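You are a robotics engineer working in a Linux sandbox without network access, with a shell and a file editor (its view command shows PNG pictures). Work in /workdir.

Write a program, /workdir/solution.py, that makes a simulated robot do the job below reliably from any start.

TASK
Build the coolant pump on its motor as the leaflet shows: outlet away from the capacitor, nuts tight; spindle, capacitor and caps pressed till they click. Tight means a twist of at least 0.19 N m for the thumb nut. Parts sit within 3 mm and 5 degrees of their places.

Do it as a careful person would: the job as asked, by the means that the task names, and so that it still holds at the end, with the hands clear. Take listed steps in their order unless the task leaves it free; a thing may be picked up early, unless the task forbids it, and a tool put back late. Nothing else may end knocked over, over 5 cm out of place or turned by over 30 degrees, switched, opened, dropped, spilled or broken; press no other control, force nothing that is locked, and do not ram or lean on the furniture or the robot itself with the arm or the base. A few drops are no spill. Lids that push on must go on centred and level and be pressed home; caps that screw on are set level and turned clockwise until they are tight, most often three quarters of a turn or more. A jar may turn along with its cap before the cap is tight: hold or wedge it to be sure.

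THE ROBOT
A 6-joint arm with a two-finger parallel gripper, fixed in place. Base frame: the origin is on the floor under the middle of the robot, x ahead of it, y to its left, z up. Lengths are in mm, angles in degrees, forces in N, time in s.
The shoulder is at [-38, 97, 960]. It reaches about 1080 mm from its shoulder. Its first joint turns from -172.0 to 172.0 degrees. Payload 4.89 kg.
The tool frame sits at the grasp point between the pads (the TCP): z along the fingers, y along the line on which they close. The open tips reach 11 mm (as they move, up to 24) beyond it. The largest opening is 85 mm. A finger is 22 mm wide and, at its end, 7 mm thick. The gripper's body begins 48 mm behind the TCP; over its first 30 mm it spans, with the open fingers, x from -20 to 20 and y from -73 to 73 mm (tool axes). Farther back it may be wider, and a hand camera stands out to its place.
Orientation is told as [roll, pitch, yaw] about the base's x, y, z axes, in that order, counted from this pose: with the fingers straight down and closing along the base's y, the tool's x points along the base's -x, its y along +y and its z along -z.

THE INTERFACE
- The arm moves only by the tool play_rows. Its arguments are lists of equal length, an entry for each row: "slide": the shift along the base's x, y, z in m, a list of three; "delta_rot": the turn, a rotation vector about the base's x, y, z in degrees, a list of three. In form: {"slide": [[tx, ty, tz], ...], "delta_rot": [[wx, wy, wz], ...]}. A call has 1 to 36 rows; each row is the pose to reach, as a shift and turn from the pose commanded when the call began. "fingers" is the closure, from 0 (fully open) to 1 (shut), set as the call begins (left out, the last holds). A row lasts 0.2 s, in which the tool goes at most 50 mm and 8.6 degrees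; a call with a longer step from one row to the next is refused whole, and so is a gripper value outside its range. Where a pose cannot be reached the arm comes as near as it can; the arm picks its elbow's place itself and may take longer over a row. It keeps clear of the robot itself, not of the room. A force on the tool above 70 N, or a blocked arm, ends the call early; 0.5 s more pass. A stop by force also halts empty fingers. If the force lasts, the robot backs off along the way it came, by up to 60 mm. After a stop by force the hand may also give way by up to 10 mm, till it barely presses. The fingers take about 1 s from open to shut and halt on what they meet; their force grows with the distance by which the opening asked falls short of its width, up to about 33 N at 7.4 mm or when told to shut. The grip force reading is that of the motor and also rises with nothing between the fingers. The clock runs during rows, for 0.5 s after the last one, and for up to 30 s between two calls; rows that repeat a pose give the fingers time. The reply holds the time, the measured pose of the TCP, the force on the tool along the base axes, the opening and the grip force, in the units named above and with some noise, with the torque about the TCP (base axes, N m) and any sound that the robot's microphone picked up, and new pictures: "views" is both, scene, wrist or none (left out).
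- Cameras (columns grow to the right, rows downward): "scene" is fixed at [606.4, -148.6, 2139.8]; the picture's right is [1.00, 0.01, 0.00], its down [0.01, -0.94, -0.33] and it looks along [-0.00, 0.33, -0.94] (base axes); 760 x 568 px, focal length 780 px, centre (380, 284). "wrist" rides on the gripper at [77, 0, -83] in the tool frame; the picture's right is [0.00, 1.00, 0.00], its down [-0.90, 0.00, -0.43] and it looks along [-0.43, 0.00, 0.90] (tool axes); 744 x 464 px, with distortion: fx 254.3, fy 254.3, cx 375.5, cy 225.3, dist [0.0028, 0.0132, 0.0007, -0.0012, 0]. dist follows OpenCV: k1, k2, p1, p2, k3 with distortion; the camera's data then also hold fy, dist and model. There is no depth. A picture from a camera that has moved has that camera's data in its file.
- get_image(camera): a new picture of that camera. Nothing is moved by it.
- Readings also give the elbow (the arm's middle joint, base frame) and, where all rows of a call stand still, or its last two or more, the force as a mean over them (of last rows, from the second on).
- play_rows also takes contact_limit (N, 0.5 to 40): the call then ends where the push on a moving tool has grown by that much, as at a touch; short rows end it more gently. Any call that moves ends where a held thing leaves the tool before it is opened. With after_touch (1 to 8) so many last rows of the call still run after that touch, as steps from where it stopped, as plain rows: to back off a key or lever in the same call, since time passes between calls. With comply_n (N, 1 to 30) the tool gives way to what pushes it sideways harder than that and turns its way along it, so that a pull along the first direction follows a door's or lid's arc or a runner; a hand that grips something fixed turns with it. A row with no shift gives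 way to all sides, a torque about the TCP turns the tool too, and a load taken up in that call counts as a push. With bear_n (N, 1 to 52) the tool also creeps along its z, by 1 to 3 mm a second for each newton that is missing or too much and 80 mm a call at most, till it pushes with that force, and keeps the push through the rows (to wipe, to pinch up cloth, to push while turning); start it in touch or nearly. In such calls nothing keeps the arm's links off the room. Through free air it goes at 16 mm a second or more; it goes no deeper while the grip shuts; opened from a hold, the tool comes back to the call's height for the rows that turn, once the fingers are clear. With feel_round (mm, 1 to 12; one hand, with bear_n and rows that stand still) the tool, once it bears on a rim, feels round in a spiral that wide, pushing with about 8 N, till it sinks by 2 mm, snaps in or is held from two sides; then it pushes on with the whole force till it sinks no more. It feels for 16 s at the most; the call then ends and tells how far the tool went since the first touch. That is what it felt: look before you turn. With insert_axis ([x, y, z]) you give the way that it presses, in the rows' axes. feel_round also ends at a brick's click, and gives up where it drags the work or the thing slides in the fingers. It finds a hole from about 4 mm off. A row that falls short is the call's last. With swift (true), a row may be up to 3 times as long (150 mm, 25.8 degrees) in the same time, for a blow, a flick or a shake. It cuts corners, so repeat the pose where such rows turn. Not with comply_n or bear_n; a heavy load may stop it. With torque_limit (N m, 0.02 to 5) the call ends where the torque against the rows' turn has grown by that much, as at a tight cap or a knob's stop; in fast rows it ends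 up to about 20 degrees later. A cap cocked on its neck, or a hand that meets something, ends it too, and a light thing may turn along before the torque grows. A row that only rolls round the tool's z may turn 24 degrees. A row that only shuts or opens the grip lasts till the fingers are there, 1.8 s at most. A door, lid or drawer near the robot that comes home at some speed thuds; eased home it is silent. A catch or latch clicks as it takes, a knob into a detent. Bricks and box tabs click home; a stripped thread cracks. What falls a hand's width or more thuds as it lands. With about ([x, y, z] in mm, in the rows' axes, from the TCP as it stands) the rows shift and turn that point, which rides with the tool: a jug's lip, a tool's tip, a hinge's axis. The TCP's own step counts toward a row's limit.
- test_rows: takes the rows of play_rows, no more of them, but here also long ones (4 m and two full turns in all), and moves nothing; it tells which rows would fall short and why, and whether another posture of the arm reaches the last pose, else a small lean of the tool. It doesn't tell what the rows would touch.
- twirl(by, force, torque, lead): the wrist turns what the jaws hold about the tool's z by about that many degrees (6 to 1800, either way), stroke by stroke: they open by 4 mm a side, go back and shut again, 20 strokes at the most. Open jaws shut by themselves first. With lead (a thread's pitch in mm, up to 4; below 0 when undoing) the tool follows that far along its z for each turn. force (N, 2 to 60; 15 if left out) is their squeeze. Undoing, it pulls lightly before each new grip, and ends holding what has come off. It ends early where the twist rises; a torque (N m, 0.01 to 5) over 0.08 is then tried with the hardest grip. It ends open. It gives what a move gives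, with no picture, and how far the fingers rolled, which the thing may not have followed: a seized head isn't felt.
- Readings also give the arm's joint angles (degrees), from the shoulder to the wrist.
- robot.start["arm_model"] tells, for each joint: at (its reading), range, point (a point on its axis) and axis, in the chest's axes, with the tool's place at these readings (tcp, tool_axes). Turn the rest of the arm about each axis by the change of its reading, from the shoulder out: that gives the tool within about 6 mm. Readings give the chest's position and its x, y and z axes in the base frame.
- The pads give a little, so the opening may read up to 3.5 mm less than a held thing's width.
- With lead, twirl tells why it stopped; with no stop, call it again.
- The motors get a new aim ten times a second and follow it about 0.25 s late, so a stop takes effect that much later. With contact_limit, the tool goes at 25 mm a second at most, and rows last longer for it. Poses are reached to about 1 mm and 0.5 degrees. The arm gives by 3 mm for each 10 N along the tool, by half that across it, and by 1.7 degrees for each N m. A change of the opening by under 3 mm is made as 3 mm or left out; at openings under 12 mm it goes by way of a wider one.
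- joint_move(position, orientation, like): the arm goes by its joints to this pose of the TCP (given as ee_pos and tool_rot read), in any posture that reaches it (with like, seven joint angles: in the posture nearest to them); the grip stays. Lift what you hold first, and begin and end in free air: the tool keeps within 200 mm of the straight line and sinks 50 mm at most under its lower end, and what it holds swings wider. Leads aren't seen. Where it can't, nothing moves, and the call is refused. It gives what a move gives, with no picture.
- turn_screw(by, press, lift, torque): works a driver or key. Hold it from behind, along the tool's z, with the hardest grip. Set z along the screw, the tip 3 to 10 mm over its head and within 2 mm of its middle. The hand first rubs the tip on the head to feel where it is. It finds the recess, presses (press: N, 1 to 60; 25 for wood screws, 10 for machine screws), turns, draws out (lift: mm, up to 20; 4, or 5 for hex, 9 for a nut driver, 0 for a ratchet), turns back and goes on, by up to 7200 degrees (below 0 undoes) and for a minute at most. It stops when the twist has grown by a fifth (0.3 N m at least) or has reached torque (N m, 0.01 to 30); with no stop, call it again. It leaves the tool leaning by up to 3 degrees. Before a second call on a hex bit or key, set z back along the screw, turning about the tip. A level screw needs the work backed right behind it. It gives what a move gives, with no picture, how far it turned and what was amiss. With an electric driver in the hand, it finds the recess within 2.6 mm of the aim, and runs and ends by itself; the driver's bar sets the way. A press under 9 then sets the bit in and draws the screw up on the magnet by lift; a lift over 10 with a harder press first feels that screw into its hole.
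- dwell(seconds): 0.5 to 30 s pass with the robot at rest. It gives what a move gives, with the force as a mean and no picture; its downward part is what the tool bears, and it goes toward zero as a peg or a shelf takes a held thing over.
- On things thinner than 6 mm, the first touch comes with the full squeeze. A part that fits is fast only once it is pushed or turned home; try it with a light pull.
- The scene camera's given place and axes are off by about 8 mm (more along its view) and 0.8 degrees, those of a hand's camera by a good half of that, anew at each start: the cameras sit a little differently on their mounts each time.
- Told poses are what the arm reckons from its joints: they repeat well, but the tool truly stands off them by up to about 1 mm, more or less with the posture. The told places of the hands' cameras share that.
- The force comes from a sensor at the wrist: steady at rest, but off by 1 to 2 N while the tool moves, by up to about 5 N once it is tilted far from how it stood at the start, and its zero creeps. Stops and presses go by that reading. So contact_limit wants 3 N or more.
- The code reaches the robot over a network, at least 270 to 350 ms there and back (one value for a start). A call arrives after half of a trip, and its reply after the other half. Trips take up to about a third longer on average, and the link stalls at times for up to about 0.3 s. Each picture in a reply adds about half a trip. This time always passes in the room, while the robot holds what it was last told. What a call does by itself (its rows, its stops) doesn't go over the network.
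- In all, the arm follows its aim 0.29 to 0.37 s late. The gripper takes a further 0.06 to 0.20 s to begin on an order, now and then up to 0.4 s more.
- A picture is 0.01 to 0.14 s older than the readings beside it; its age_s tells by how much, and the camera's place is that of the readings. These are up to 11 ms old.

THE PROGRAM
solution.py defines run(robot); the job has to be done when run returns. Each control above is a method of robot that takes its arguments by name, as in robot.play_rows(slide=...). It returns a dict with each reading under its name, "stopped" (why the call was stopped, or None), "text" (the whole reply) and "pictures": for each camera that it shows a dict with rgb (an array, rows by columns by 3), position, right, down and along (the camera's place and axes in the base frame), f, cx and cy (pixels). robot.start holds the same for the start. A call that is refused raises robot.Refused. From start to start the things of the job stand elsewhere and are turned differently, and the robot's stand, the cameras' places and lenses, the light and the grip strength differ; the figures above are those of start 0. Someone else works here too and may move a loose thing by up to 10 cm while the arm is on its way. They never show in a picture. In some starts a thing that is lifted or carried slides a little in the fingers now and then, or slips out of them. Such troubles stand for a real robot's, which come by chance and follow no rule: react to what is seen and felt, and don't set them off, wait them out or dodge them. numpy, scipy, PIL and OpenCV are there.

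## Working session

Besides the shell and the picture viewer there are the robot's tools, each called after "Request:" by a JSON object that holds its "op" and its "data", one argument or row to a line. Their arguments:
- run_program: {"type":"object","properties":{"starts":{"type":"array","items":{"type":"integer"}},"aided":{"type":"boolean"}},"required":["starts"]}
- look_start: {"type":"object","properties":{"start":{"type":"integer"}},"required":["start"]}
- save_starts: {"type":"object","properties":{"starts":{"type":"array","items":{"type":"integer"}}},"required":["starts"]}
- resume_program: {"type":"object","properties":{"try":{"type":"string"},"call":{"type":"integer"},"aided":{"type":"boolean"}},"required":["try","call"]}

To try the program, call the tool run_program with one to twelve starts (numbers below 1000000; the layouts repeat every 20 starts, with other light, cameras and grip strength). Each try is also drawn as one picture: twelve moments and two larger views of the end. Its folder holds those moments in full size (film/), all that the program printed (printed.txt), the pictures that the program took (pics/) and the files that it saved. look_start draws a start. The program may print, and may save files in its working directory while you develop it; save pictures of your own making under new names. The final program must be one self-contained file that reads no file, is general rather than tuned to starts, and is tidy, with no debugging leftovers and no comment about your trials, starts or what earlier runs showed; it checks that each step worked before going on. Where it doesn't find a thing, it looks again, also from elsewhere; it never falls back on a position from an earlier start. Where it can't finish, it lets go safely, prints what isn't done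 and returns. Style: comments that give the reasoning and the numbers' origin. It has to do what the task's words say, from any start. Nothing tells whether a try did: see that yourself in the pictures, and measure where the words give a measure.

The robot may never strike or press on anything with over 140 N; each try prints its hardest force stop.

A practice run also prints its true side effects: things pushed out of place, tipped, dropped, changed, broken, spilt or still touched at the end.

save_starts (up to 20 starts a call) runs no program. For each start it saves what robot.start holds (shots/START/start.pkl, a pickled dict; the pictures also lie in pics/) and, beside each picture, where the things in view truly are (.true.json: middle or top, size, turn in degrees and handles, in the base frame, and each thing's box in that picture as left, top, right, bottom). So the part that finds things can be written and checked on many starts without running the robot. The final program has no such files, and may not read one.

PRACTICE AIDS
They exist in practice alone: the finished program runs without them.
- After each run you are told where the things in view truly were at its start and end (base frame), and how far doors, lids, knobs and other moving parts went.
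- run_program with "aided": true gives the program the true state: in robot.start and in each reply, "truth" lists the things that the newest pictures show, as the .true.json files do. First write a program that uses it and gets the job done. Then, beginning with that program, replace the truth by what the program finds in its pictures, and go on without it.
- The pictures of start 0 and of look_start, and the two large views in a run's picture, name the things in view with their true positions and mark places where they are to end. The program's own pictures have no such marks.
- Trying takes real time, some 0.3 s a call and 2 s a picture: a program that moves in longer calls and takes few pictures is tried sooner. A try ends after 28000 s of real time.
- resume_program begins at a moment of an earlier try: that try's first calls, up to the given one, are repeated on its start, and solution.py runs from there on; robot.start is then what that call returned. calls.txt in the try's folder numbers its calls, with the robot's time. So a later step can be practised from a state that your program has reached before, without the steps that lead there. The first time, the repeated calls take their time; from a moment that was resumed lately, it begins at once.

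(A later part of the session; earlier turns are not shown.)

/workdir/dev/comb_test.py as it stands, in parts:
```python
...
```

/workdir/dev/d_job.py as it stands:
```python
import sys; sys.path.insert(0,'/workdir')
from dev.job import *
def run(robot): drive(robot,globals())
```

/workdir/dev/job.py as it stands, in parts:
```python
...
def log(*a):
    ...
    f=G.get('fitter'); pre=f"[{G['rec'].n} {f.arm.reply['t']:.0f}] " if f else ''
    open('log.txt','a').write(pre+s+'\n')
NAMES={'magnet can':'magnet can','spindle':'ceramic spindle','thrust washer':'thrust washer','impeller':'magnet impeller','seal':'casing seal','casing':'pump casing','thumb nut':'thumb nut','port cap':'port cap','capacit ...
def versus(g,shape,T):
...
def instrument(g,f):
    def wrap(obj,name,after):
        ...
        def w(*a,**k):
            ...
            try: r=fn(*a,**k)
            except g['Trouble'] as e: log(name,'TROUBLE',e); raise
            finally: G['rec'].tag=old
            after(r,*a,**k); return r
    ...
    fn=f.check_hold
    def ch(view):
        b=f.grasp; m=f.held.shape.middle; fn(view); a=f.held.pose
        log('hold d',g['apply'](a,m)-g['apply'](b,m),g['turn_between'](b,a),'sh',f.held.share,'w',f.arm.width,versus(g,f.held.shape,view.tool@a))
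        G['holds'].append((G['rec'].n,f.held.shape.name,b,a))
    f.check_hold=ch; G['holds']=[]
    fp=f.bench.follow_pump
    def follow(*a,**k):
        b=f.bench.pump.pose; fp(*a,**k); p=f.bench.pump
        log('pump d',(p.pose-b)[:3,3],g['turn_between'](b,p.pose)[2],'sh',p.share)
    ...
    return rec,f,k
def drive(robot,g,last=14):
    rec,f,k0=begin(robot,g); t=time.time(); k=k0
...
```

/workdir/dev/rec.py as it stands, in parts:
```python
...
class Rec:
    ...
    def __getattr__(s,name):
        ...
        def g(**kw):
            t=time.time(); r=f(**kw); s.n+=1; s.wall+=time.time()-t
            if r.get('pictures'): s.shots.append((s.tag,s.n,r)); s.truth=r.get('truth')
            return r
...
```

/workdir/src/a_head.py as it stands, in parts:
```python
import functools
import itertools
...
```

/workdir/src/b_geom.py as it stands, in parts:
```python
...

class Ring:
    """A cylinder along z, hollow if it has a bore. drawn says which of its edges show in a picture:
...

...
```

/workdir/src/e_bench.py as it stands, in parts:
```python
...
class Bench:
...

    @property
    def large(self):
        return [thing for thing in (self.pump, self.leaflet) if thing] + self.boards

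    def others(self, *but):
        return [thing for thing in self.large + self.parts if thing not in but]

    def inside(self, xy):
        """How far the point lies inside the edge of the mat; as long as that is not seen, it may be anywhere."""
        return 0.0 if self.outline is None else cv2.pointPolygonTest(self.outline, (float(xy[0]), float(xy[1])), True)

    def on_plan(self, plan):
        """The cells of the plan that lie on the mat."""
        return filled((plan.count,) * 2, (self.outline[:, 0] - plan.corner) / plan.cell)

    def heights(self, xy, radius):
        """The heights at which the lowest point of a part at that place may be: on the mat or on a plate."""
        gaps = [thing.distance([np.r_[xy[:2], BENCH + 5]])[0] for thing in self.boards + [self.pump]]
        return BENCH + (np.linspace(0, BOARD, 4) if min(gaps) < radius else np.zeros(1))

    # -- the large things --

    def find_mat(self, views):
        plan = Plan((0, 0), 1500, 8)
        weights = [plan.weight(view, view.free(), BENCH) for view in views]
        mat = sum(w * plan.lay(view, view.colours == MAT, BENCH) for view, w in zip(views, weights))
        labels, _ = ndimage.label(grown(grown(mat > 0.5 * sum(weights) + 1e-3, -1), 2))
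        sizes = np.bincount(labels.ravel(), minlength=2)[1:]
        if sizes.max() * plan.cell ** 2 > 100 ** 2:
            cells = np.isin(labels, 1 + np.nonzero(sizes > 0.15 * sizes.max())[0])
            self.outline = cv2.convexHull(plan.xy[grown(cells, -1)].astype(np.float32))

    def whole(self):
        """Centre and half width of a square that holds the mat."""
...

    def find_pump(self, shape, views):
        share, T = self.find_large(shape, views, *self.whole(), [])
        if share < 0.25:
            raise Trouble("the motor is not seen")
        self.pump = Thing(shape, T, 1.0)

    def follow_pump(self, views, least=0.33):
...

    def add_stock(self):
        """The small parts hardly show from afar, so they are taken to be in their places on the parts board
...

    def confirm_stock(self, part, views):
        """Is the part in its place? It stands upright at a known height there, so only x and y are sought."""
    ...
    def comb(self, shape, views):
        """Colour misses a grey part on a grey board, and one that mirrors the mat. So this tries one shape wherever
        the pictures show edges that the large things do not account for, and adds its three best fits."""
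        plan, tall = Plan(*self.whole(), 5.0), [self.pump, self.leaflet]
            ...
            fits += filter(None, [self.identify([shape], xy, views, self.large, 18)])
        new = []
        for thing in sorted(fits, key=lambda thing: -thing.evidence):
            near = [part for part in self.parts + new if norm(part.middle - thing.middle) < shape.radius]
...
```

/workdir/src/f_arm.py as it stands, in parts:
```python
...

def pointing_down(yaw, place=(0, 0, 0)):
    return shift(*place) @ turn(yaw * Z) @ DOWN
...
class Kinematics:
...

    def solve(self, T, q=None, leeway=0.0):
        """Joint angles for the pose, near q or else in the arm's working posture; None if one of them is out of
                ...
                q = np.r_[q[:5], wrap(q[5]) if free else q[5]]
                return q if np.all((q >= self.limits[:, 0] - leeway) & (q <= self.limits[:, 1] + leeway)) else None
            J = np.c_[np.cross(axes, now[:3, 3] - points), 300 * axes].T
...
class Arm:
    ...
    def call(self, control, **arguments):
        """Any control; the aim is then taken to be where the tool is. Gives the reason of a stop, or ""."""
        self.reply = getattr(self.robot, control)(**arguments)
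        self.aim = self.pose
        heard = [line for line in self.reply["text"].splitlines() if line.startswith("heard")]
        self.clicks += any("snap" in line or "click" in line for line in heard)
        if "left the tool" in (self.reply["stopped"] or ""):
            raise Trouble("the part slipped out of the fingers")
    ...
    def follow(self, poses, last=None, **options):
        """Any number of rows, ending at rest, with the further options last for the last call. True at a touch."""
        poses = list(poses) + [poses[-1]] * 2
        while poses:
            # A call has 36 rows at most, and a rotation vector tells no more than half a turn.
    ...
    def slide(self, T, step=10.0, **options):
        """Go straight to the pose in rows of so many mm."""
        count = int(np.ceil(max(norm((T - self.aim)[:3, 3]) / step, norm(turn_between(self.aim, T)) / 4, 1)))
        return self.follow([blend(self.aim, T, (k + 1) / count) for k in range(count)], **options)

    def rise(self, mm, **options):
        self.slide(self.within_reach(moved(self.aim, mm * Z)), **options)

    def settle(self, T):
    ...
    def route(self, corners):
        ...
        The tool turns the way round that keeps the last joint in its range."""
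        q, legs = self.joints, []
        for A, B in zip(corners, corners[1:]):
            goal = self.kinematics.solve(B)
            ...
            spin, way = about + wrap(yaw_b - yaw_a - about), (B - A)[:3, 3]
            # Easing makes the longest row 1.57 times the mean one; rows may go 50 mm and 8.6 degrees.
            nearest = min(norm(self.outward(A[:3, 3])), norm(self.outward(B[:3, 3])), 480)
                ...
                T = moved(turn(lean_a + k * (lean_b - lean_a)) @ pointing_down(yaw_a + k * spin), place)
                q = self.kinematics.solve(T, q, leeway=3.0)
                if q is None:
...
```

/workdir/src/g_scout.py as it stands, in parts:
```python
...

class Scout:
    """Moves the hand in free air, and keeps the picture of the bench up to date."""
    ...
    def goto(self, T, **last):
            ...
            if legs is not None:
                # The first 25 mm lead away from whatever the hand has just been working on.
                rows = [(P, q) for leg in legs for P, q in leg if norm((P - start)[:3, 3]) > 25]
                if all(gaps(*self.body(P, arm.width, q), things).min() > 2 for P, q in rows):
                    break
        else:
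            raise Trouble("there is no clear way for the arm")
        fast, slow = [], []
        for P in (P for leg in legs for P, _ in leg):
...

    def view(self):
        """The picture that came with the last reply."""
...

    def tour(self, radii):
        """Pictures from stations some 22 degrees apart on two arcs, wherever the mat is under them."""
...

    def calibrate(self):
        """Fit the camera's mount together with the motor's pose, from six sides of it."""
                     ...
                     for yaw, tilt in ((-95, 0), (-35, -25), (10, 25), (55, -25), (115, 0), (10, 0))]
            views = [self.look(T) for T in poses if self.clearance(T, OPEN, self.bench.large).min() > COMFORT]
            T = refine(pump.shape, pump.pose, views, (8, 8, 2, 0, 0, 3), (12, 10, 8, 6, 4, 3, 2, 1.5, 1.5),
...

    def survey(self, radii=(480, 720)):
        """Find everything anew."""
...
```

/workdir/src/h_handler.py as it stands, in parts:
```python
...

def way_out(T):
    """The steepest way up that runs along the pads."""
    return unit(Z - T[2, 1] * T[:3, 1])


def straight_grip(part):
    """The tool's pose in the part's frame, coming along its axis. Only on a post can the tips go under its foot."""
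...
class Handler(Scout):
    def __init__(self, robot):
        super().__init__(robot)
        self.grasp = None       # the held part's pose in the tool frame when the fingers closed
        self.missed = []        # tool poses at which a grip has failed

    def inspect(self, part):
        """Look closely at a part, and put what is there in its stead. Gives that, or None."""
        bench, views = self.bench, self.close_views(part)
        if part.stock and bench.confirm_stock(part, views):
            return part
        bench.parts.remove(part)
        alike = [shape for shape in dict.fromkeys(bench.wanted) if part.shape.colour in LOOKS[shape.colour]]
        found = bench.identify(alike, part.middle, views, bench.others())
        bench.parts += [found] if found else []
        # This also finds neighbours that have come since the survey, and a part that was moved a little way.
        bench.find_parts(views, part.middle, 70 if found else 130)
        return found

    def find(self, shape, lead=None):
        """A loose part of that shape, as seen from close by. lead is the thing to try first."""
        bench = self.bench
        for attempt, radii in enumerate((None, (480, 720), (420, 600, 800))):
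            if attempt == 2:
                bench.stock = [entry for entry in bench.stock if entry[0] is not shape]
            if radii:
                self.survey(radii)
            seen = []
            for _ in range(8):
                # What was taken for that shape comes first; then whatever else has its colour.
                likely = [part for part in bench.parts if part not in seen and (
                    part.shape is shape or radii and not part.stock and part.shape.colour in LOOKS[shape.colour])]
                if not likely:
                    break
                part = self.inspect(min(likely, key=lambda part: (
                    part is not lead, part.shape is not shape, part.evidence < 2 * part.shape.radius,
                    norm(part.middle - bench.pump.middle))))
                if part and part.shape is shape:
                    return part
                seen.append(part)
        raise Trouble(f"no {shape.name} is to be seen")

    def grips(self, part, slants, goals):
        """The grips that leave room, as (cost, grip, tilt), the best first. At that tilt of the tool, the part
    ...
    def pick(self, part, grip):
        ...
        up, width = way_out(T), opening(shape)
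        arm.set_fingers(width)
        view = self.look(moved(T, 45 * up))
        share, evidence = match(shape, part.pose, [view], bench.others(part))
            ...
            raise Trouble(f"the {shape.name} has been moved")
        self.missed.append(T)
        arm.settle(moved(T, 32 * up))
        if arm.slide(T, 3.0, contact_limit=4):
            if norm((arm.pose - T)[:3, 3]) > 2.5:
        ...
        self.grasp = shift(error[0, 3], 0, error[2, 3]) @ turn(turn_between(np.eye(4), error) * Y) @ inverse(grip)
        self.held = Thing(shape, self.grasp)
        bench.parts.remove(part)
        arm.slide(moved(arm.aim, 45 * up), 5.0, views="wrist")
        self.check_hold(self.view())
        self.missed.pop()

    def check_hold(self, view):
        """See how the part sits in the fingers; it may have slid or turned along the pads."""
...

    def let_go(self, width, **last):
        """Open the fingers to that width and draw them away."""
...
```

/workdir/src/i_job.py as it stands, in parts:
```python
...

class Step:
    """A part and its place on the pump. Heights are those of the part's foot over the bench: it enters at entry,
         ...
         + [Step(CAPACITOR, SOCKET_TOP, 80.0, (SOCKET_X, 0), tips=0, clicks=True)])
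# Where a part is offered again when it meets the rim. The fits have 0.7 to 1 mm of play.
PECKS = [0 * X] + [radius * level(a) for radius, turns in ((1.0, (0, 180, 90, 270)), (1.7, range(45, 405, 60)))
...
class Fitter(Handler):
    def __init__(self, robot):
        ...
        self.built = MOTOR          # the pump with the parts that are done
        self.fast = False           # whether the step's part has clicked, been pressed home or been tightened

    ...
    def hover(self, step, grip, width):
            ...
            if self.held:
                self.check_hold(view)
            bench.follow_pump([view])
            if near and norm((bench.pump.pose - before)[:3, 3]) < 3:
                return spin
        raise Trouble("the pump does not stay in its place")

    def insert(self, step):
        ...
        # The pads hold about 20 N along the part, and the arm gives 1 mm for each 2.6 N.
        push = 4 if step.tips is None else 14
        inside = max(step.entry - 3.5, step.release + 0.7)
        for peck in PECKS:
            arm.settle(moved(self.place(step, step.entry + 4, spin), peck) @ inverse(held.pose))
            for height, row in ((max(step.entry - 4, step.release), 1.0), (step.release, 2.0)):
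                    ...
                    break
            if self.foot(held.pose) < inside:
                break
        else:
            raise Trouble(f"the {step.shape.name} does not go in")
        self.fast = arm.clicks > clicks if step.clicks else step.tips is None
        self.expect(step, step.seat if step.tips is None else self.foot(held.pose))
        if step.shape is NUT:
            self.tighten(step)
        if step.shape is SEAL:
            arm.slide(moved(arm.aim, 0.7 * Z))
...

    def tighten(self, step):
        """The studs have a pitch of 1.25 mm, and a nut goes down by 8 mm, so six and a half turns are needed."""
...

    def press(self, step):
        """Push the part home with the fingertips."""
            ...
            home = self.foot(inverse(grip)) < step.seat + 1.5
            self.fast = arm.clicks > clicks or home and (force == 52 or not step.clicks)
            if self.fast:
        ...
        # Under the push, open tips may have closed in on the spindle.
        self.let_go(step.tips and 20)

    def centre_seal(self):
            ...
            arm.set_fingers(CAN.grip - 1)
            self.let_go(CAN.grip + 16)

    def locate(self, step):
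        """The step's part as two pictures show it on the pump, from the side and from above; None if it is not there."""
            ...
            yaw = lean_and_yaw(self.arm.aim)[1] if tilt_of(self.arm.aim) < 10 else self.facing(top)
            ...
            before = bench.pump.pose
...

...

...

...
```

```bash
cd /workdir
python3 - <<'E'
def sub(p,a,b):
    s=open(p).read(); assert s.count(a)==1,(p,a,s.count(a)); open(p,'w').write(s.replace(a,b))
def cut(p,a,b,new):
    s=open(p).read(); i=s.index(a); j=s.index(b,i) if b else len(s); open(p,'w').write(s[:i]+new+s[j:])
p='src/e_bench.py'
cut(p,'        new = []\n        for thing in sorted(fits',None,'''        leads = []
        for thing in sorted(fits, key=lambda thing: -thing.evidence):
            near = [part for part in self.parts + leads if norm(part.middle - thing.middle) < shape.radius]
            if all(part.shape is not shape and part.evidence < 1.5 * thing.evidence for part in near):
                leads.append(thing)
        return leads


''')
sub(p,'do not account for, and adds its three best fits."""','do not account for. Gives the fits, the best first."""')
p='src/b_geom.py'
sub(p,'''class Ring:''','''def steps_between(A, B, mm, degrees):
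    """Poses on the straight way from A to B, no more than that far apart."""
    count = int(np.ceil(max(norm((B - A)[:3, 3]) / mm, norm(turn_between(A, B)) / degrees, 1)))
    return [blend(A, B, k / count) for k in range(1, count)] + [B]


class Ring:''')
p='src/f_arm.py'
sub(p,'''def pointing_down(''','''class NoWay(Trouble):
    """A move was not begun, as it would leave the arm's reach or meet something."""


def pointing_down(''')
sub(p,'''    def solve(self, T, q=None, leeway=0.0):''','''    def excess(self, q):
        """How far the joints are out of their ranges."""
        return float(np.max(np.maximum(np.maximum(self.limits[:, 0] - q, q - self.limits[:, 1]), 0)))

    def solve(self, T, q=None, leeway=0.0):''')
sub(p,'''return q if np.all((q >= self.limits[:, 0] - leeway) & (q <= self.limits[:, 1] + leeway)) else None''','''return q if self.excess(q) <= leeway else None''')
sub(p,'''        self.reply = getattr(self.robot, control)(**arguments)
''','''        try:
            self.reply = getattr(self.robot, control)(**arguments)
        except self.robot.Refused as refusal:
            raise Trouble(f"a move was refused: {refusal}") from None
''')
sub(p,'''        poses = list(poses) + [poses[-1]] * 2
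''','''        # A row may go 50 mm and 8.6 degrees.
        poses = [T for A, B in zip([self.aim] + poses, poses + poses[-1:] * 2) for T in steps_between(A, B, 49, 8.5)]
''')
sub(p,'zip([self.aim] + poses, poses + poses[-1:] * 2)','zip([self.aim] + poses + poses[-1:], poses + poses[-1:] * 2)')
sub(p,'''        count = int(np.ceil(max(norm((T - self.aim)[:3, 3]) / step, norm(turn_between(self.aim, T)) / 4, 1)))
        return self.follow([blend(self.aim, T, (k + 1) / count) for k in range(count)], **options)

    def rise(self, mm, **options):
        self.slide(self.within_reach(moved(self.aim, mm * Z)), **options)
''','''        return self.follow(steps_between(self.aim, T, step, 4.0), **options)
''')
sub(p,'''        q, legs = self.joints, []
''','''        q, legs, leeway = self.joints, [], self.kinematics.excess(self.joints) + 3
''')
sub(p,'self.kinematics.solve(T, q, leeway=3.0)','self.kinematics.solve(T, q, leeway)')
sub(p,"# Easing makes the longest row 1.57 times the mean one; rows may go 50 mm and 8.6 degrees.","# Easing makes the longest row 1.57 times the mean one.")

p='src/g_scout.py'
sub(p,'''                # The first 25 mm lead away from whatever the hand has just been working on.
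                rows = [(P, q) for leg in legs for P, q in leg if norm((P - start)[:3, 3]) > 25]
                if all(gaps(*self.body(P, arm.width, q), things).min() > 2 for P, q in rows):
                    break
        else:
            raise Trouble("there is no clear way for the arm")
''','''                # The first leg leads away from whatever the hand is at, and only has to come no nearer to it.
                least = [min(gaps(*self.body(start, arm.width, arm.joints), things).min() - 1, 2)] + [2] * 2
                if all(gaps(*self.body(P, arm.width, q), things).min() > gap
                       for leg, gap in zip(legs, least) for P, q in leg):
                    break
        else:
            raise NoWay("there is no clear way for the arm")
''')
sub(p,'''    def view(self):''','''    def retreat(self):
        """Draw the hand out of whatever it is at, and up to the ceiling."""
        arm = self.arm
        for way, most in ((way_out(arm.aim), 45), (Z, np.inf)):
            rise = min(self.ceiling - self.lowest(arm.aim), most)
            if rise > 1:
                arm.slide(arm.within_reach(moved(arm.aim, rise * way)), 8.0)

    def view(self):''')
cut(p,'    def tour(self, radii):','    def calibrate','''    def looks(self, poses):
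        """Pictures from those of the poses to which there is a way."""
        views = []
        for T in poses:
            with contextlib.suppress(NoWay):
                views.append(self.look(T))
        return views

    def tour(self, radii=(480, 720), apart=22, height=SURVEY_HEIGHT):
        """Pictures from stations so many degrees apart on arcs about the robot, wherever the mat is under them."""
        first = self.facing(self.arm.aim[:3, 3])
        stations = [pointing_down(a, self.base + radius * level(a) + height * Z)
                    for a in first + span(110, apart) for radius in radii]
        stations, views = [T for T in stations if self.arm.reaches(T)], []
        while useful := [k for k, T in enumerate(stations) if self.bench.inside(T[:3, 3]) > -50]:
            views += self.looks([stations.pop(min(useful, key=lambda k: norm(stations[k] - self.arm.aim)))])
            if views and not self.bench.leaflet:        # the first tour also has to find the mat
                if self.bench.outline is None:
                    self.lens.balance(views[-1:])
                self.bench.find_mat(views)
        if self.bench.outline is None or len(views) < 3:
            raise Trouble("the bench is not seen")
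        return views

''')
sub(p,'''            views = [self.look(T) for T in poses if self.clearance(T, OPEN, self.bench.large).min() > COMFORT]''',
'''            views = self.looks(T for T in poses if self.clearance(T, OPEN, self.bench.large).min() > COMFORT)''')
cut(p,'    def survey(self',None,'''    def survey(self):
        """Find everything anew. Gives the pictures."""
        bench, views = self.bench, self.tour()
        bench.boards, bench.parts = [], []
        bench.find_pump(views)
        bench.find_boards(views)
        bench.find_leaflet(views, self.base)
        if np.allclose(self.lens.mount, NOMINAL_MOUNT):
            self.calibrate()
            bench.find_boards(views)
            bench.find_leaflet(views, self.base)
        bench.find_all(views)
        return views

    def close_views(self, thing, ends=False):
        """Three pictures of a thing from as near as there is room for: two from the sides, one from above it.
        With ends, the first two look at the ends of a lying thing, from 45 degrees."""
        things, top = self.bench.others(), np.r_[thing.middle[:2], apply(thing.pose, thing.shape.hull)[:, 2].max()]
        probe, aside, choices = apply(thing.pose, thing.shape.hull[::7]), 135 if ends else 55, []
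        for height, yaw in itertools.product(np.array((35, 70, 120, 180)) + thing.shape.radius, span(150, 30)):
            over = pointing_down(self.facing(top) + yaw, top)
            cost = height / 60 + abs(yaw) / 200 + 5 * ends * abs(over[:3, 0] @ thing.pose[:3, 2])
            if cost < min((c for c, _ in choices), default=np.inf):
                poses = []
                for offset in ((-35, -aside, -height), (-35, aside, -height), (0, 0, -height)):
                    wish = over @ shift(*offset)
                    poses.append(self.arm.within_reach(wish))
                    eye = (poses[-1] @ self.lens.mount)[:3, 3]
                    hidden = np.any([other.hides(probe, eye) for other in things if other is not thing], 0)
                    gap = self.clearance(poses[-1], self.arm.width, things).min()
                    cost += norm(wish - poses[-1]) / 60 + 3 * np.mean(hidden) + 100 * (gap < COMFORT)
                choices.append((cost, poses))
        return self.looks(min(choices, key=lambda choice: choice[0])[1])


''')
sub(p,'''class Scout:''','''def way_out(T):
    """The steepest way up that runs along the pads."""
    return unit(Z - T[2, 1] * T[:3, 1])


class Scout:''')
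sub('src/a_head.py','import functools','import contextlib\nimport functools')
p='src/e_bench.py'
sub(p,'''    def find_pump(self, shape, views):
        share, T = self.find_large(shape, views, *self.whole(), [])
        if share < 0.25:
            raise Trouble("the motor is not seen")
        self.pump = Thing(shape, T, 1.0)
''','''    def find_pump(self, views):
        known = self.pump or Thing(MOTOR, shift(z=BENCH))
        share, T = self.find_large(known.shape, views, *self.whole(), [])
        if share < 0.25:
            raise Trouble("the motor is not seen")
        self.pump = Thing(known.shape, moved(T, (known.pose[2, 3] - BENCH) * Z), 1.0)
''')
cut(p,'    def add_stock(self):','    def confirm_stock','''    def find_all(self, views):
        """Find the loose parts anew. The small ones hardly show from afar, so they are taken to be in their places
        on the parts board until a close look says otherwise."""
        self.parts = []
        for shape, place in self.stock if self.kit else ():
            self.parts.append(Thing(shape, self.kit.pose @ shift(*place), 2.0))
            self.parts[-1].stock = shape, place
        self.find_parts(views, *self.whole())

''')

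p='src/h_handler.py'
cut(p,'def way_out(T):','def straight_grip','')
cut(p,'        self.grasp = None ','    def grips(self','''        self.grasp = None       # the held part's pose in the tool frame when the fingers closed
        self.grasp_tilt = 0.0   # the tool's tilt then; at that tilt the part can rest again
        self.missed = []        # tool poses at which a grip has failed

    def inspect(self, part):
        """Look closely at a part, and put what is there in its stead. Gives that, or None."""
        bench, views = self.bench, self.close_views(part)
        if part.stock and bench.confirm_stock(part, views):
            return part
        # Whatever else was taken to be right there may be a second guess at the same thing.
        bench.parts = [other for other in bench.parts if other is not part and (
            other.stock or norm((other.middle - part.middle)[:2]) > 0.8 * part.shape.radius)]
        alike = [shape for shape in dict.fromkeys(bench.wanted) if part.shape.colour in LOOKS[shape.colour]]
        found = bench.identify(alike, part.middle, views, bench.others())
        if found and found.shape is CAP and abs(lean(found.pose) - 90) < 40:     # from above, its ends look alike
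            bench.parts.append(found)
            ends = self.close_views(found, ends=True)
            bench.parts.remove(found)
            found = bench.identify([CAP], found.middle, ends, bench.others(), 6)
        bench.parts += [found] if found else []
        # This also finds neighbours that have come since the survey, and a part that was moved a little way.
        bench.find_parts(views, part.middle, 70 if found else 130)
        return found

    def leads(self, shape, first):
        """Things that may be a part of that shape, the likeliest first: those that are known, then those that a new
        survey shows, then those that a slower tour from half the height shows."""
        bench, seen = self.bench, []

        def known():
            for _ in range(6):
                parts = [part for part in bench.parts if part.shape is shape and part not in seen]
                if parts:
                    seen.append(min(parts, key=lambda part: (part is not first, part.evidence < 2 * shape.radius,
                                                             norm(part.middle - bench.pump.middle))))
                    yield seen[-1]

        yield from known()
        views = self.survey()
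        yield from known()
        yield from bench.comb(shape, views)[:5]
        views = self.tour((420, 570, 720, 860), 14, BENCH + 190)
        bench.stock = [entry for entry in bench.stock if entry[0] is not shape]
        bench.find_all(views)
        yield from known()
        yield from bench.comb(shape, views)[:5]

    def find(self, shape, first=None):
        """A loose part of that shape, as seen from close by. What lies over 1020 mm out is beyond every grip."""
        for lead in self.leads(shape, first):
            part = self.inspect(lead) if norm(self.arm.outward(lead.middle)) < 1020 else None
            if part and part.shape is shape:
                return part
        raise Trouble(f"no {shape.name} is to be seen")

''')
sub(p,'''        arm.set_fingers(width)
        view = self.look(moved(T, 45 * up))''','''        self.missed.append(T)
        arm.set_fingers(width)
        view = self.look(moved(T, 45 * up))''')
sub(p,'''        self.missed.append(T)
        arm.settle''','''        arm.settle''')
sub(p,'''        self.held = Thing(shape, self.grasp)
        bench.parts.remove(part)
''','''        self.held, self.grasp_tilt = Thing(shape, self.grasp), tilt_of(T)
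        bench.parts = [other for other in bench.parts if other is not part]
        self.missed.pop()
''')
sub(p,'''        self.check_hold(self.view())
        self.missed.pop()
''','''        self.check_hold(self.view())
''')
cut(p,'    def check_hold','    def let_go','''    @property
    def gripping(self):
        """The pads give, so the opening reads up to 3.5 mm under a part's width."""
        return bool(self.held) and -4.5 < self.arm.width - self.held.shape.grip < 2.5

    def check_hold(self, view):
        """See how the part sits in the fingers. One picture tells that it has slid or turned along the pads, but
        not well enough to fit it so: it then has to be set down and taken again."""
        held, view.held = self.held, None
        shape, axes = held.shape, view.tool[:3, :3]
        if not self.gripping:
            raise Trouble(f"the {shape.name} is not in the fingers")

        def fitted(T, spread):
            T = refine(shape, T, [view], spread, (3, 2, 1.5, 1.5), axes)
            return match(shape, T, [view])[0], T

        held.share, T = fitted(view.tool @ self.grasp, (0.6, 0.2, 0.3, 0, 0.5, 1))
        pads, down = shift(z=fingertip(shape.grip) - 4), -way_out(view.tool)
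        turned = [view.tool @ pads @ turn(a * Y) @ inverse(pads) @ self.grasp for a in span(24, 4)]
        slides = grid(np.arange(-3, 14, 0.6), (-1, 0, 1)) @ [down, np.cross(down, axes[:, 1])]
        share, slid = max((fitted(S, (0.6, 0.2, 0.6, 0, 2, 1)) for _, S in search(shape, turned, slides, [view])[:4]),
                          key=lambda fit: fit[0])
        log('slide', share - held.share)
        # The pads' own edges look like the thin grey spindle's, so it takes more to tell that this has slid.
        firm = share - held.share < (0.35 if shape is SPINDLE else 0.14)
        view.held = Thing(shape, T if firm else slid)
        held.pose = inverse(view.tool) @ view.held.pose
        if not firm:
            self.grasp = held.pose
            raise Trouble(f"the {shape.name} has slid in the fingers")

''')
sub(p,'''            self.check_hold(view)
            T = resting(shape, places[0] @ self.held.pose, spot) @ inverse(self.held.pose)
            if arm.slide(moved(T, 10 * Z), 5.0, contact_limit=5) or not arm.slide(moved(T, -6 * Z), 1.5, contact_limit=3):
                raise Trouble(f"the {shape.name} did not come to rest on the mat")
            part = Thing(shape, arm.pose @ self.held.pose, 3.0)
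''','''            if arm.slide(moved(places[0], 20 * Z), 5.0, contact_limit=5):
                raise Trouble(f"the {shape.name} met something on its way down")
            if not arm.slide(moved(places[0], -14 * Z), 1.5, contact_limit=3):
                raise Trouble(f"the {shape.name} did not come to rest on the mat")
            part = Thing(shape, resting(shape, arm.pose @ self.held.pose, spot), 3.0)
''')

p='src/i_job.py'
sub(p,'''        self.fast = False           # whether the step's part has clicked, been pressed home or been tightened''','''        self.fast = False           # whether the step's part has clicked, been pressed home or been tightened''')
sub(p,'''            if self.foot(held.pose) < inside:
                break''','''            if self.foot(held.pose) < inside or arm.clicks > clicks:
                break''')
sub(p,'''        self.fast = arm.clicks > clicks if step.clicks else step.tips is None
''','''        self.fast = step.clicks and arm.clicks > clicks
''')
sub(p,'''            self.tighten(step)
        if step.shape is SEAL:''','''            self.tighten()
        if step.shape is SEAL:''')
cut(p,'    def tighten','    def press','''    def tighten(self):
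        """Turn the nut between the fingers till it is tight. The studs have a pitch of 1.25 mm, and a nut goes down
        by 8 mm. The twist asked for lies above the task's 0.19 N m by twice the noise of its reading."""
        for _ in range(5):
            stop = self.arm.call("twirl", by=1440, torque=0.25, lead=1.25, force=20)
            log('twirl', stop, self.arm.reply['fingers rolled'], self.foot(np.eye(4)), self.arm.reply['moment'])
            if stop:
                break
        self.fast = "rose to the torque" in stop

    def retighten(self, step, nut):
        """Take hold of a nut that is on its stud, and tighten it."""
        grip, height = straight_grip(nut), nut.pose[2, 3] - self.bench.pump.pose[2, 3]
        self.arm.set_fingers(opening(NUT))
        spin = self.hover(step, lambda: grip, opening(NUT))
        if self.arm.slide(self.place(step, height, spin) @ grip, 3.0, contact_limit=4):
            raise Trouble("the fingers met something beside the nut")
        self.tighten()
        self.let_go(self.arm.width)

''')
sub(p,'''            views = [self.look(self.arm.within_reach(pointing_down(yaw, top) @ shift(*offset)))
                     for offset in ((0, 20, 0), (-70, -20, 0))]''','''            views = [self.look(self.arm.within_reach(pointing_down(yaw, top) @ shift(*offset)))
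                     for offset in ((0, 20, 0), (-70, -20, 0))]''')
sub(p,'''        there = part.share > 0.35 and colour > 0.45
''','''        # Colour tells most parts from the pump. The capacitor is grey on grey: only its edges or its click tell it.
        there = colour > 0.4 and part.share > (0.4 if shape is CAPACITOR and not self.fast else 0.2)
''')
cut(p,'    def finish',None,'''    def finish(self, step, part):
        """Do what the part on the pump still needs. True if that is nothing."""
        shape, off = step.shape, (inverse(self.place(step, step.seat)) @ part.pose)[:3, 3]
        if shape is WASHER:         # it is on the spindle, and the next part takes it along if it has stuck
            return True
        if norm(off[:2]) < 2.2 and abs(off[2]) < 2.7 and lean(part.pose) < 4.5 and (self.fast or shape in (CAN, SEAL)):
            return True
        if shape is SEAL:
            self.centre_seal()
        elif shape is NUT:
            self.retighten(step, part)
        elif shape is CAN:          # it has wedged, and is taken out to be put in again
            self.expect(step, None)
            self.pick(part, turn(self.best_spin(step, straight_grip(part), opening(CAN), self.bench.large)[1] * Z)
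                      @ straight_grip(part))
        else:
            self.press(step)
        return False

    def recover(self):
        """Get clear of whatever has gone wrong, look at everything again, and set down what is still held."""
        if not self.gripping:
            self.held = None
            self.arm.set_fingers(self.arm.width + 4)
        self.retreat()
        self.survey()
        if self.held:
            self.set_down(self.grasp_tilt)

    def do(self, step):
        """Fit one part, and see that it is in its place."""
        self.fast, offered, troubles = False, False, 0
        lost = self.bench.pump is None
        for _ in range(30):
            try:
                if lost:
                    self.recover()
                    lost = False
                elif self.held:
                    offered = True
                    self.insert(step)
                elif offered and (part := self.locate(step)):
                    if self.finish(step, part):
                        self.expect(step, step.seat)
                        self.built = self.bench.pump.shape
                        self.bench.wanted.remove(step.shape)
                        return
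                else:
                    self.fast = offered = False
                    self.fetch(step)
            except (Trouble, ValueError) as trouble:        # a ValueError: pictures that left nothing to fit
                print(f"{step.shape.name}: {trouble}")
                log('TROUBLE', repr(trouble))
                lost, troubles = True, troubles + 1
                if troubles > 6:
                    break
        raise Trouble(f"the {step.shape.name} could not be fitted")

    def stand_clear(self):
        """Put down what is still held, on the mat if there is a way, and take the hand up out of the work."""
        arm = self.arm
        with contextlib.suppress(Trouble, ValueError):
            if self.gripping:
                self.retreat()
                self.set_down(self.grasp_tilt)
        with contextlib.suppress(Trouble):
            if self.gripping:
                arm.slide(moved(arm.aim, (BENCH - self.lowest(arm.aim) - 5) * Z), 3.0, contact_limit=3)
        with contextlib.suppress(Trouble):
            self.held = None
            arm.set_fingers(arm.width + 8)
            self.retreat()
            arm.slide(arm.within_reach(moved(arm.aim, max(SURVEY_HEIGHT - arm.aim[2, 3], 0) * Z)))


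def run(robot):
    fitter = Fitter(robot)
    try:
        for step in STEPS:
            fitter.do(step)
        print("The pump is built.")
    except Trouble as trouble:
        print(f"Stopped: {trouble}. Not fitted: {', '.join(shape.name for shape in fitter.bench.wanted)}.")
    finally:
        fitter.stand_clear()


''')
E
python3 build.py; python3 -c "import core"; grep -n "add_stock\|find_pump\|\.rise(" dev/*.py src/*.py | cut -c1-120
```

```text
dev/close_test.py:15:            b.add_stock(); p=min(b.parts,key=lambda p:norm(p.middle-c)); p0=p.middle; ok=b.confirm_
dev/plan_test.py:7:    b.wanted=[s.shape for s in STEPS]; b.add_stock()
dev/survey_test.py:43:    b.add_stock(); b.find_parts(V,*b.whole())
src/e_bench.py:118:    def find_pump(self, views):
src/g_scout.py:158:        bench.find_pump(views)
```

```bash
cd /workdir && cat > dev/ed.py <<'E'
def sub(p,a,b):
    s=open(p).read(); assert s.count(a)==1,(p,a,s.count(a)); open(p,'w').write(s.replace(a,b))
def cut(p,a,b,new):
    s=open(p).read(); i=s.index(a); j=s.index(b,i) if b else len(s); open(p,'w').write(s[:i]+new+s[j:])
E
python3 - <<'E'
from dev.ed import *
p='src/h_handler.py'
sub(p,'''        self.missed.pop()
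        arm.slide(moved(arm.aim, 45 * up), 5.0, views="wrist")
        self.check_hold(self.view())
''','''        arm.slide(moved(arm.aim, 45 * up), 5.0, views="wrist")
        self.check_hold(self.view())
        self.missed.pop()
''')
p='src/g_scout.py'
sub(p,'''            if rise > 1:
                arm.slide(arm.within_reach(moved(arm.aim, rise * way)), 8.0)
''','''            if rise > 1 and arm.slide(arm.within_reach(moved(arm.aim, rise * way)), 5.0, contact_limit=15):
                raise Trouble("the hand touched something on its way up")
''')
p='src/i_job.py'
cut(p,'class Step:','# Where a part is offered','''LOOSE, PUSH, CLICK, THREAD = range(4)       # kinds of fit


class Step:
    """A part and its place on the pump. Heights are those of the part's foot over the bench: it enters at entry,
    is let go at release and is home at seat. Where it needs a push, the fingertips give that, opened by tips."""

    def __init__(self, shape, fit, entry, seat, at=(0, 0), release=None, tips=0):
        self.shape, self.fit, self.entry, self.seat, self.at, self.tips = shape, fit, entry, seat, at, tips
        self.release = seat if release is None else release


SPINDLE_TOP = 134.3
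# The leaflet's order. The first washer and the seal are let go where the fingers can follow no farther, and fall
# into place; a nut rests on the top of its stud.
STEPS = ([Step(CAN, LOOSE, FLANGE, 74.0, tips=40),
          Step(SPINDLE, CLICK, 83.4, 77.4),
          Step(WASHER, LOOSE, SPINDLE_TOP, 86.5, release=117.0),
          Step(IMPELLER, PUSH, SPINDLE_TOP, 89.5, tips=11),
          Step(WASHER, LOOSE, SPINDLE_TOP, 125.8),
          Step(SEAL, LOOSE, SPINDLE_TOP, 110.0, release=128.5),
          Step(CASING, PUSH, STUD_TOP, FLANGE + 0.5)]
         + [Step(NUT, THREAD, STUD_TOP, FLANGE + LUG_TOP, at, release=152.0) for at in STUDS]
         + [Step(CAP, CLICK, FLANGE + PORT_TOP, 165.0, (x, 0)) for x in (0, OUTLET_X)]
         + [Step(CAPACITOR, CLICK, SOCKET_TOP, 80.0, (SOCKET_X, 0))])
''')
sub(p,"push = 4 if step.tips is None else 14","push = 14 if step.fit in (PUSH, CLICK) else 4")
sub(p,"self.fast = step.clicks and arm.clicks > clicks","self.fast = step.fit == CLICK and arm.clicks > clicks")
sub(p,"step.seat if step.tips is None else self.foot(held.pose))","self.foot(held.pose) if step.fit in (PUSH, CLICK) else step.seat)")
sub(p,"home and (force == 52 or not step.clicks)","home and (force == 52 or step.fit != CLICK)")
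sub(p,"self.let_go(step.tips and 20)","self.let_go(step.tips and step.tips + 9)")
sub(p,'''            self.let_go(CAN.grip + 16)
''','''            self.let_go(CAN.grip + 16)
        self.fast = True
''')
sub(p,"# whether the step's part has clicked, been pressed home or been tightened","# whether the step's part was heard or felt to come home")
cut(p,'    def finish','    def recover','''    def finish(self, step, part):
        """Do what the part on the pump still needs. True if that is nothing."""
        off = (inverse(self.place(step, step.seat)) @ part.pose)[:3, 3]
        # In shares of the 3 mm and 5 degrees that are allowed. Pictures tell that to about a third, and touch better.
        astray = max(norm(off[:2]) / 3, abs(off[2]) / 3, lean(part.pose) / 5)
        if astray < (1.4 if self.fast else 0.75 * (step.fit == LOOSE)):
            return True
        if step.shape is WASHER:        # it is on the spindle; if it has stuck there, the next part takes it along
            return True
        if step.shape is SEAL:
            self.centre_seal()
        elif step.shape is NUT:
            self.retighten(step, part)
        else:
            self.press(step)
        return False

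''')
p='dev/job.py'
cut(p,'def drive(',None,'''def drive(robot,g,last=14,force=(),extra=None):
    rec,f,k0=begin(robot,g); t=time.time(); k=k0
    instrument(g,f); follow=f.bench.__dict__['follow_pump']
    force=set(force); ins=f.insert
    def insert(step):
        if k in force: force.discard(k); raise g['Trouble']('forced')
        return ins(step)
    f.insert=insert
    def checkpoint(k):
        del f.bench.__dict__['follow_pump']; save(g,f,k); f.bench.follow_pump=follow; log('== state',k,'call',rec.n,'real',round(time.time()-t))
    try:
        for k in range(k0,last):
            rec.tag=str(k); f.do(g['STEPS'][k]); checkpoint(k+1)
            if extra: extra(f,k)
        print('all done')
    except Exception as e:
        print('step',k,repr(e)); log(traceback.format_exc()[-900:])
    finally:
        try: f.stand_clear()
        except Exception as e: log(traceback.format_exc()[-900:])
        print('t',f.arm.reply['t'],'real',round(time.time()-t),'in calls',round(rec.wall),'pics',len(rec.shots))
        rec.save(); pickle.dump(dict(mount=f.lens.mount,gains=f.lens.gains,holds=G['holds']),open('lens.pkl','wb'))
''')
sub(p,"    open('log.txt','a').write(pre+s+'\\n')","    if a[0]=='TROUBLE' and 'ValueError' in s: s+=traceback.format_exc()[-700:]\n    if a[0]=='slide': G['slide']=a[1]; return\n    open('log.txt','a').write(pre+s+'\\n')")
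cut(p,"    def ch(view):","    f.check_hold=ch",'''    def ch(view):
        b=f.grasp; m=f.held.shape.middle
        try: fn(view)
        finally:
            a=f.held.pose
            log('hold d',g['apply'](a,m)-g['apply'](b,m),round(g['turn_between'](b,a)[1]),'sh',f.held.share,G.get('slide'),'w',f.arm.width,versus(g,f.held.shape,view.tool@a))
            G['holds'].append((G['rec'].n,f.held.shape.name,b,a))
''')
sub(p,"            except g['Trouble'] as e: log(name,'TROUBLE',e); raise\n","")
sub('dev/rec.py',"            if r.get('pictures')","            if r.get('stopped') and 'as much as' not in r['stopped'] or 'heard' in r['text']: open('replies.txt','a').write(f'[{s.n}] {name} '+' | '.join(l for l in r['text'].splitlines() if l.startswith(('heard','stop','ee_pos','gripper_w')))+'\\n')\n            if r.get('pictures')")
open('dev/d_job.py','w').write('''import sys; sys.path.insert(0,'/workdir')
from dev.job import *
def run(robot):
    n=int(os.getcwd().split('start')[-1])
    def again(f,k):
        if k==10 and n in (42,50):
            for s in STEPS[7:9]:
                f.retighten(s,Thing(NUT,f.place(s,s.seat)))
    drive(robot,globals(),force={43:(1,2,5),46:(1,4,5,6),56:(0,1,2,3,5,13)}.get(n,()),extra=again)
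''')
E
python3 build.py dev/d_job.py && python3 -c "
import ast;ast.parse(open('solution.py').read())" && sed -i 's/b.add_stock()/add_stock(b)/' dev/*_test.py && cat >> dev/tools.py <<'E'
def add_stock(b):
    for shape,place in b.stock: b.parts.append(Thing(shape,b.kit.pose@shift(*place),2.0)); b.parts[-1].stock=shape,place
E
cat > t0.py <<'E'
# smoke test with recorded replies
from dev.show import *
core.log=lambda *a:None
R,lens,L=openrun('026_start14')
b,st=state('026_start14',7)
class Stop(Exception): pass
class Fake:
    start=pickle.load(open('shots/14/start.pkl','rb')); Refused=KeyError
    def play_rows(s,slide,delta_rot,**k):
        P=np.vstack([[0,0,0],slide])*1000; W=[turn(w) for w in [[0,0,0]]+delta_rot]
        assert np.linalg.norm(np.diff(P,axis=0),axis=1).max()<50 and max(norm(turn_between(a,b)) for a,b in zip(W,W[1:]))<8.6 and len(slide)<=36
        T=moved(pose(W[-1][:3,:3]@f.arm.aim[:3,:3],f.arm.aim[:3,3]),P[-1]); r=dict(R[248]); r['ee_pos']=T[:3,3]; r['tool_rot']=Rotation.from_matrix((T@DOWN)[:3,:3]).as_euler('xyz',degrees=True)
        q=np.array(r['joint angles']); q[f.arm.kinematics.real]=f.arm.kinematics.solve(T,f.arm.joints,100); r['joint angles']=q; r['stopped']=None
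        print(len(slide),T[:3,3],k); return r
f=Fitter(Fake()); f.bench=b; f.lens=lens
f.arm.reply=R[248]; f.arm.aim=f.arm.pose
f.retreat(); print(len(f.tour())); f.stand_clear()
E
python3 t0.py
```

```text
12 [298.05 220.94 860.4 ] {'contact_limit': 15}
25 [334.71 254.94 960.98] {'contact_limit': 15}
8 [ 411.87  326.48 1050.  ] {'views': 'wrist'}
9 [ 263.98  434.57 1050.  ] {'views': 'wrist'}
9 [  86.37  479.38 1050.  ] {'views': 'wrist'}
11 [  99.61  719.02 1050.  ] {'views': 'wrist'}
13 [ 366.02  651.79 1050.  ] {'views': 'wrist'}
13 [ 587.86  489.67 1050.  ] {'views': 'wrist'}
13 [ 732.8   256.24 1050.  ] {'views': 'wrist'}
11 [ 508.5   170.87 1050.  ] {'views': 'wrist'}
9 [ 539.8    -9.62 1050.  ] {'views': 'wrist'}
11 [ 779.75  -14.48 1050.  ] {'views': 'wrist'}
10
3 [ 779.75  -14.48 1050.  ] {'fingers': 0.5188235294117647}
3 [ 779.75  -14.48 1050.  ] {}
```

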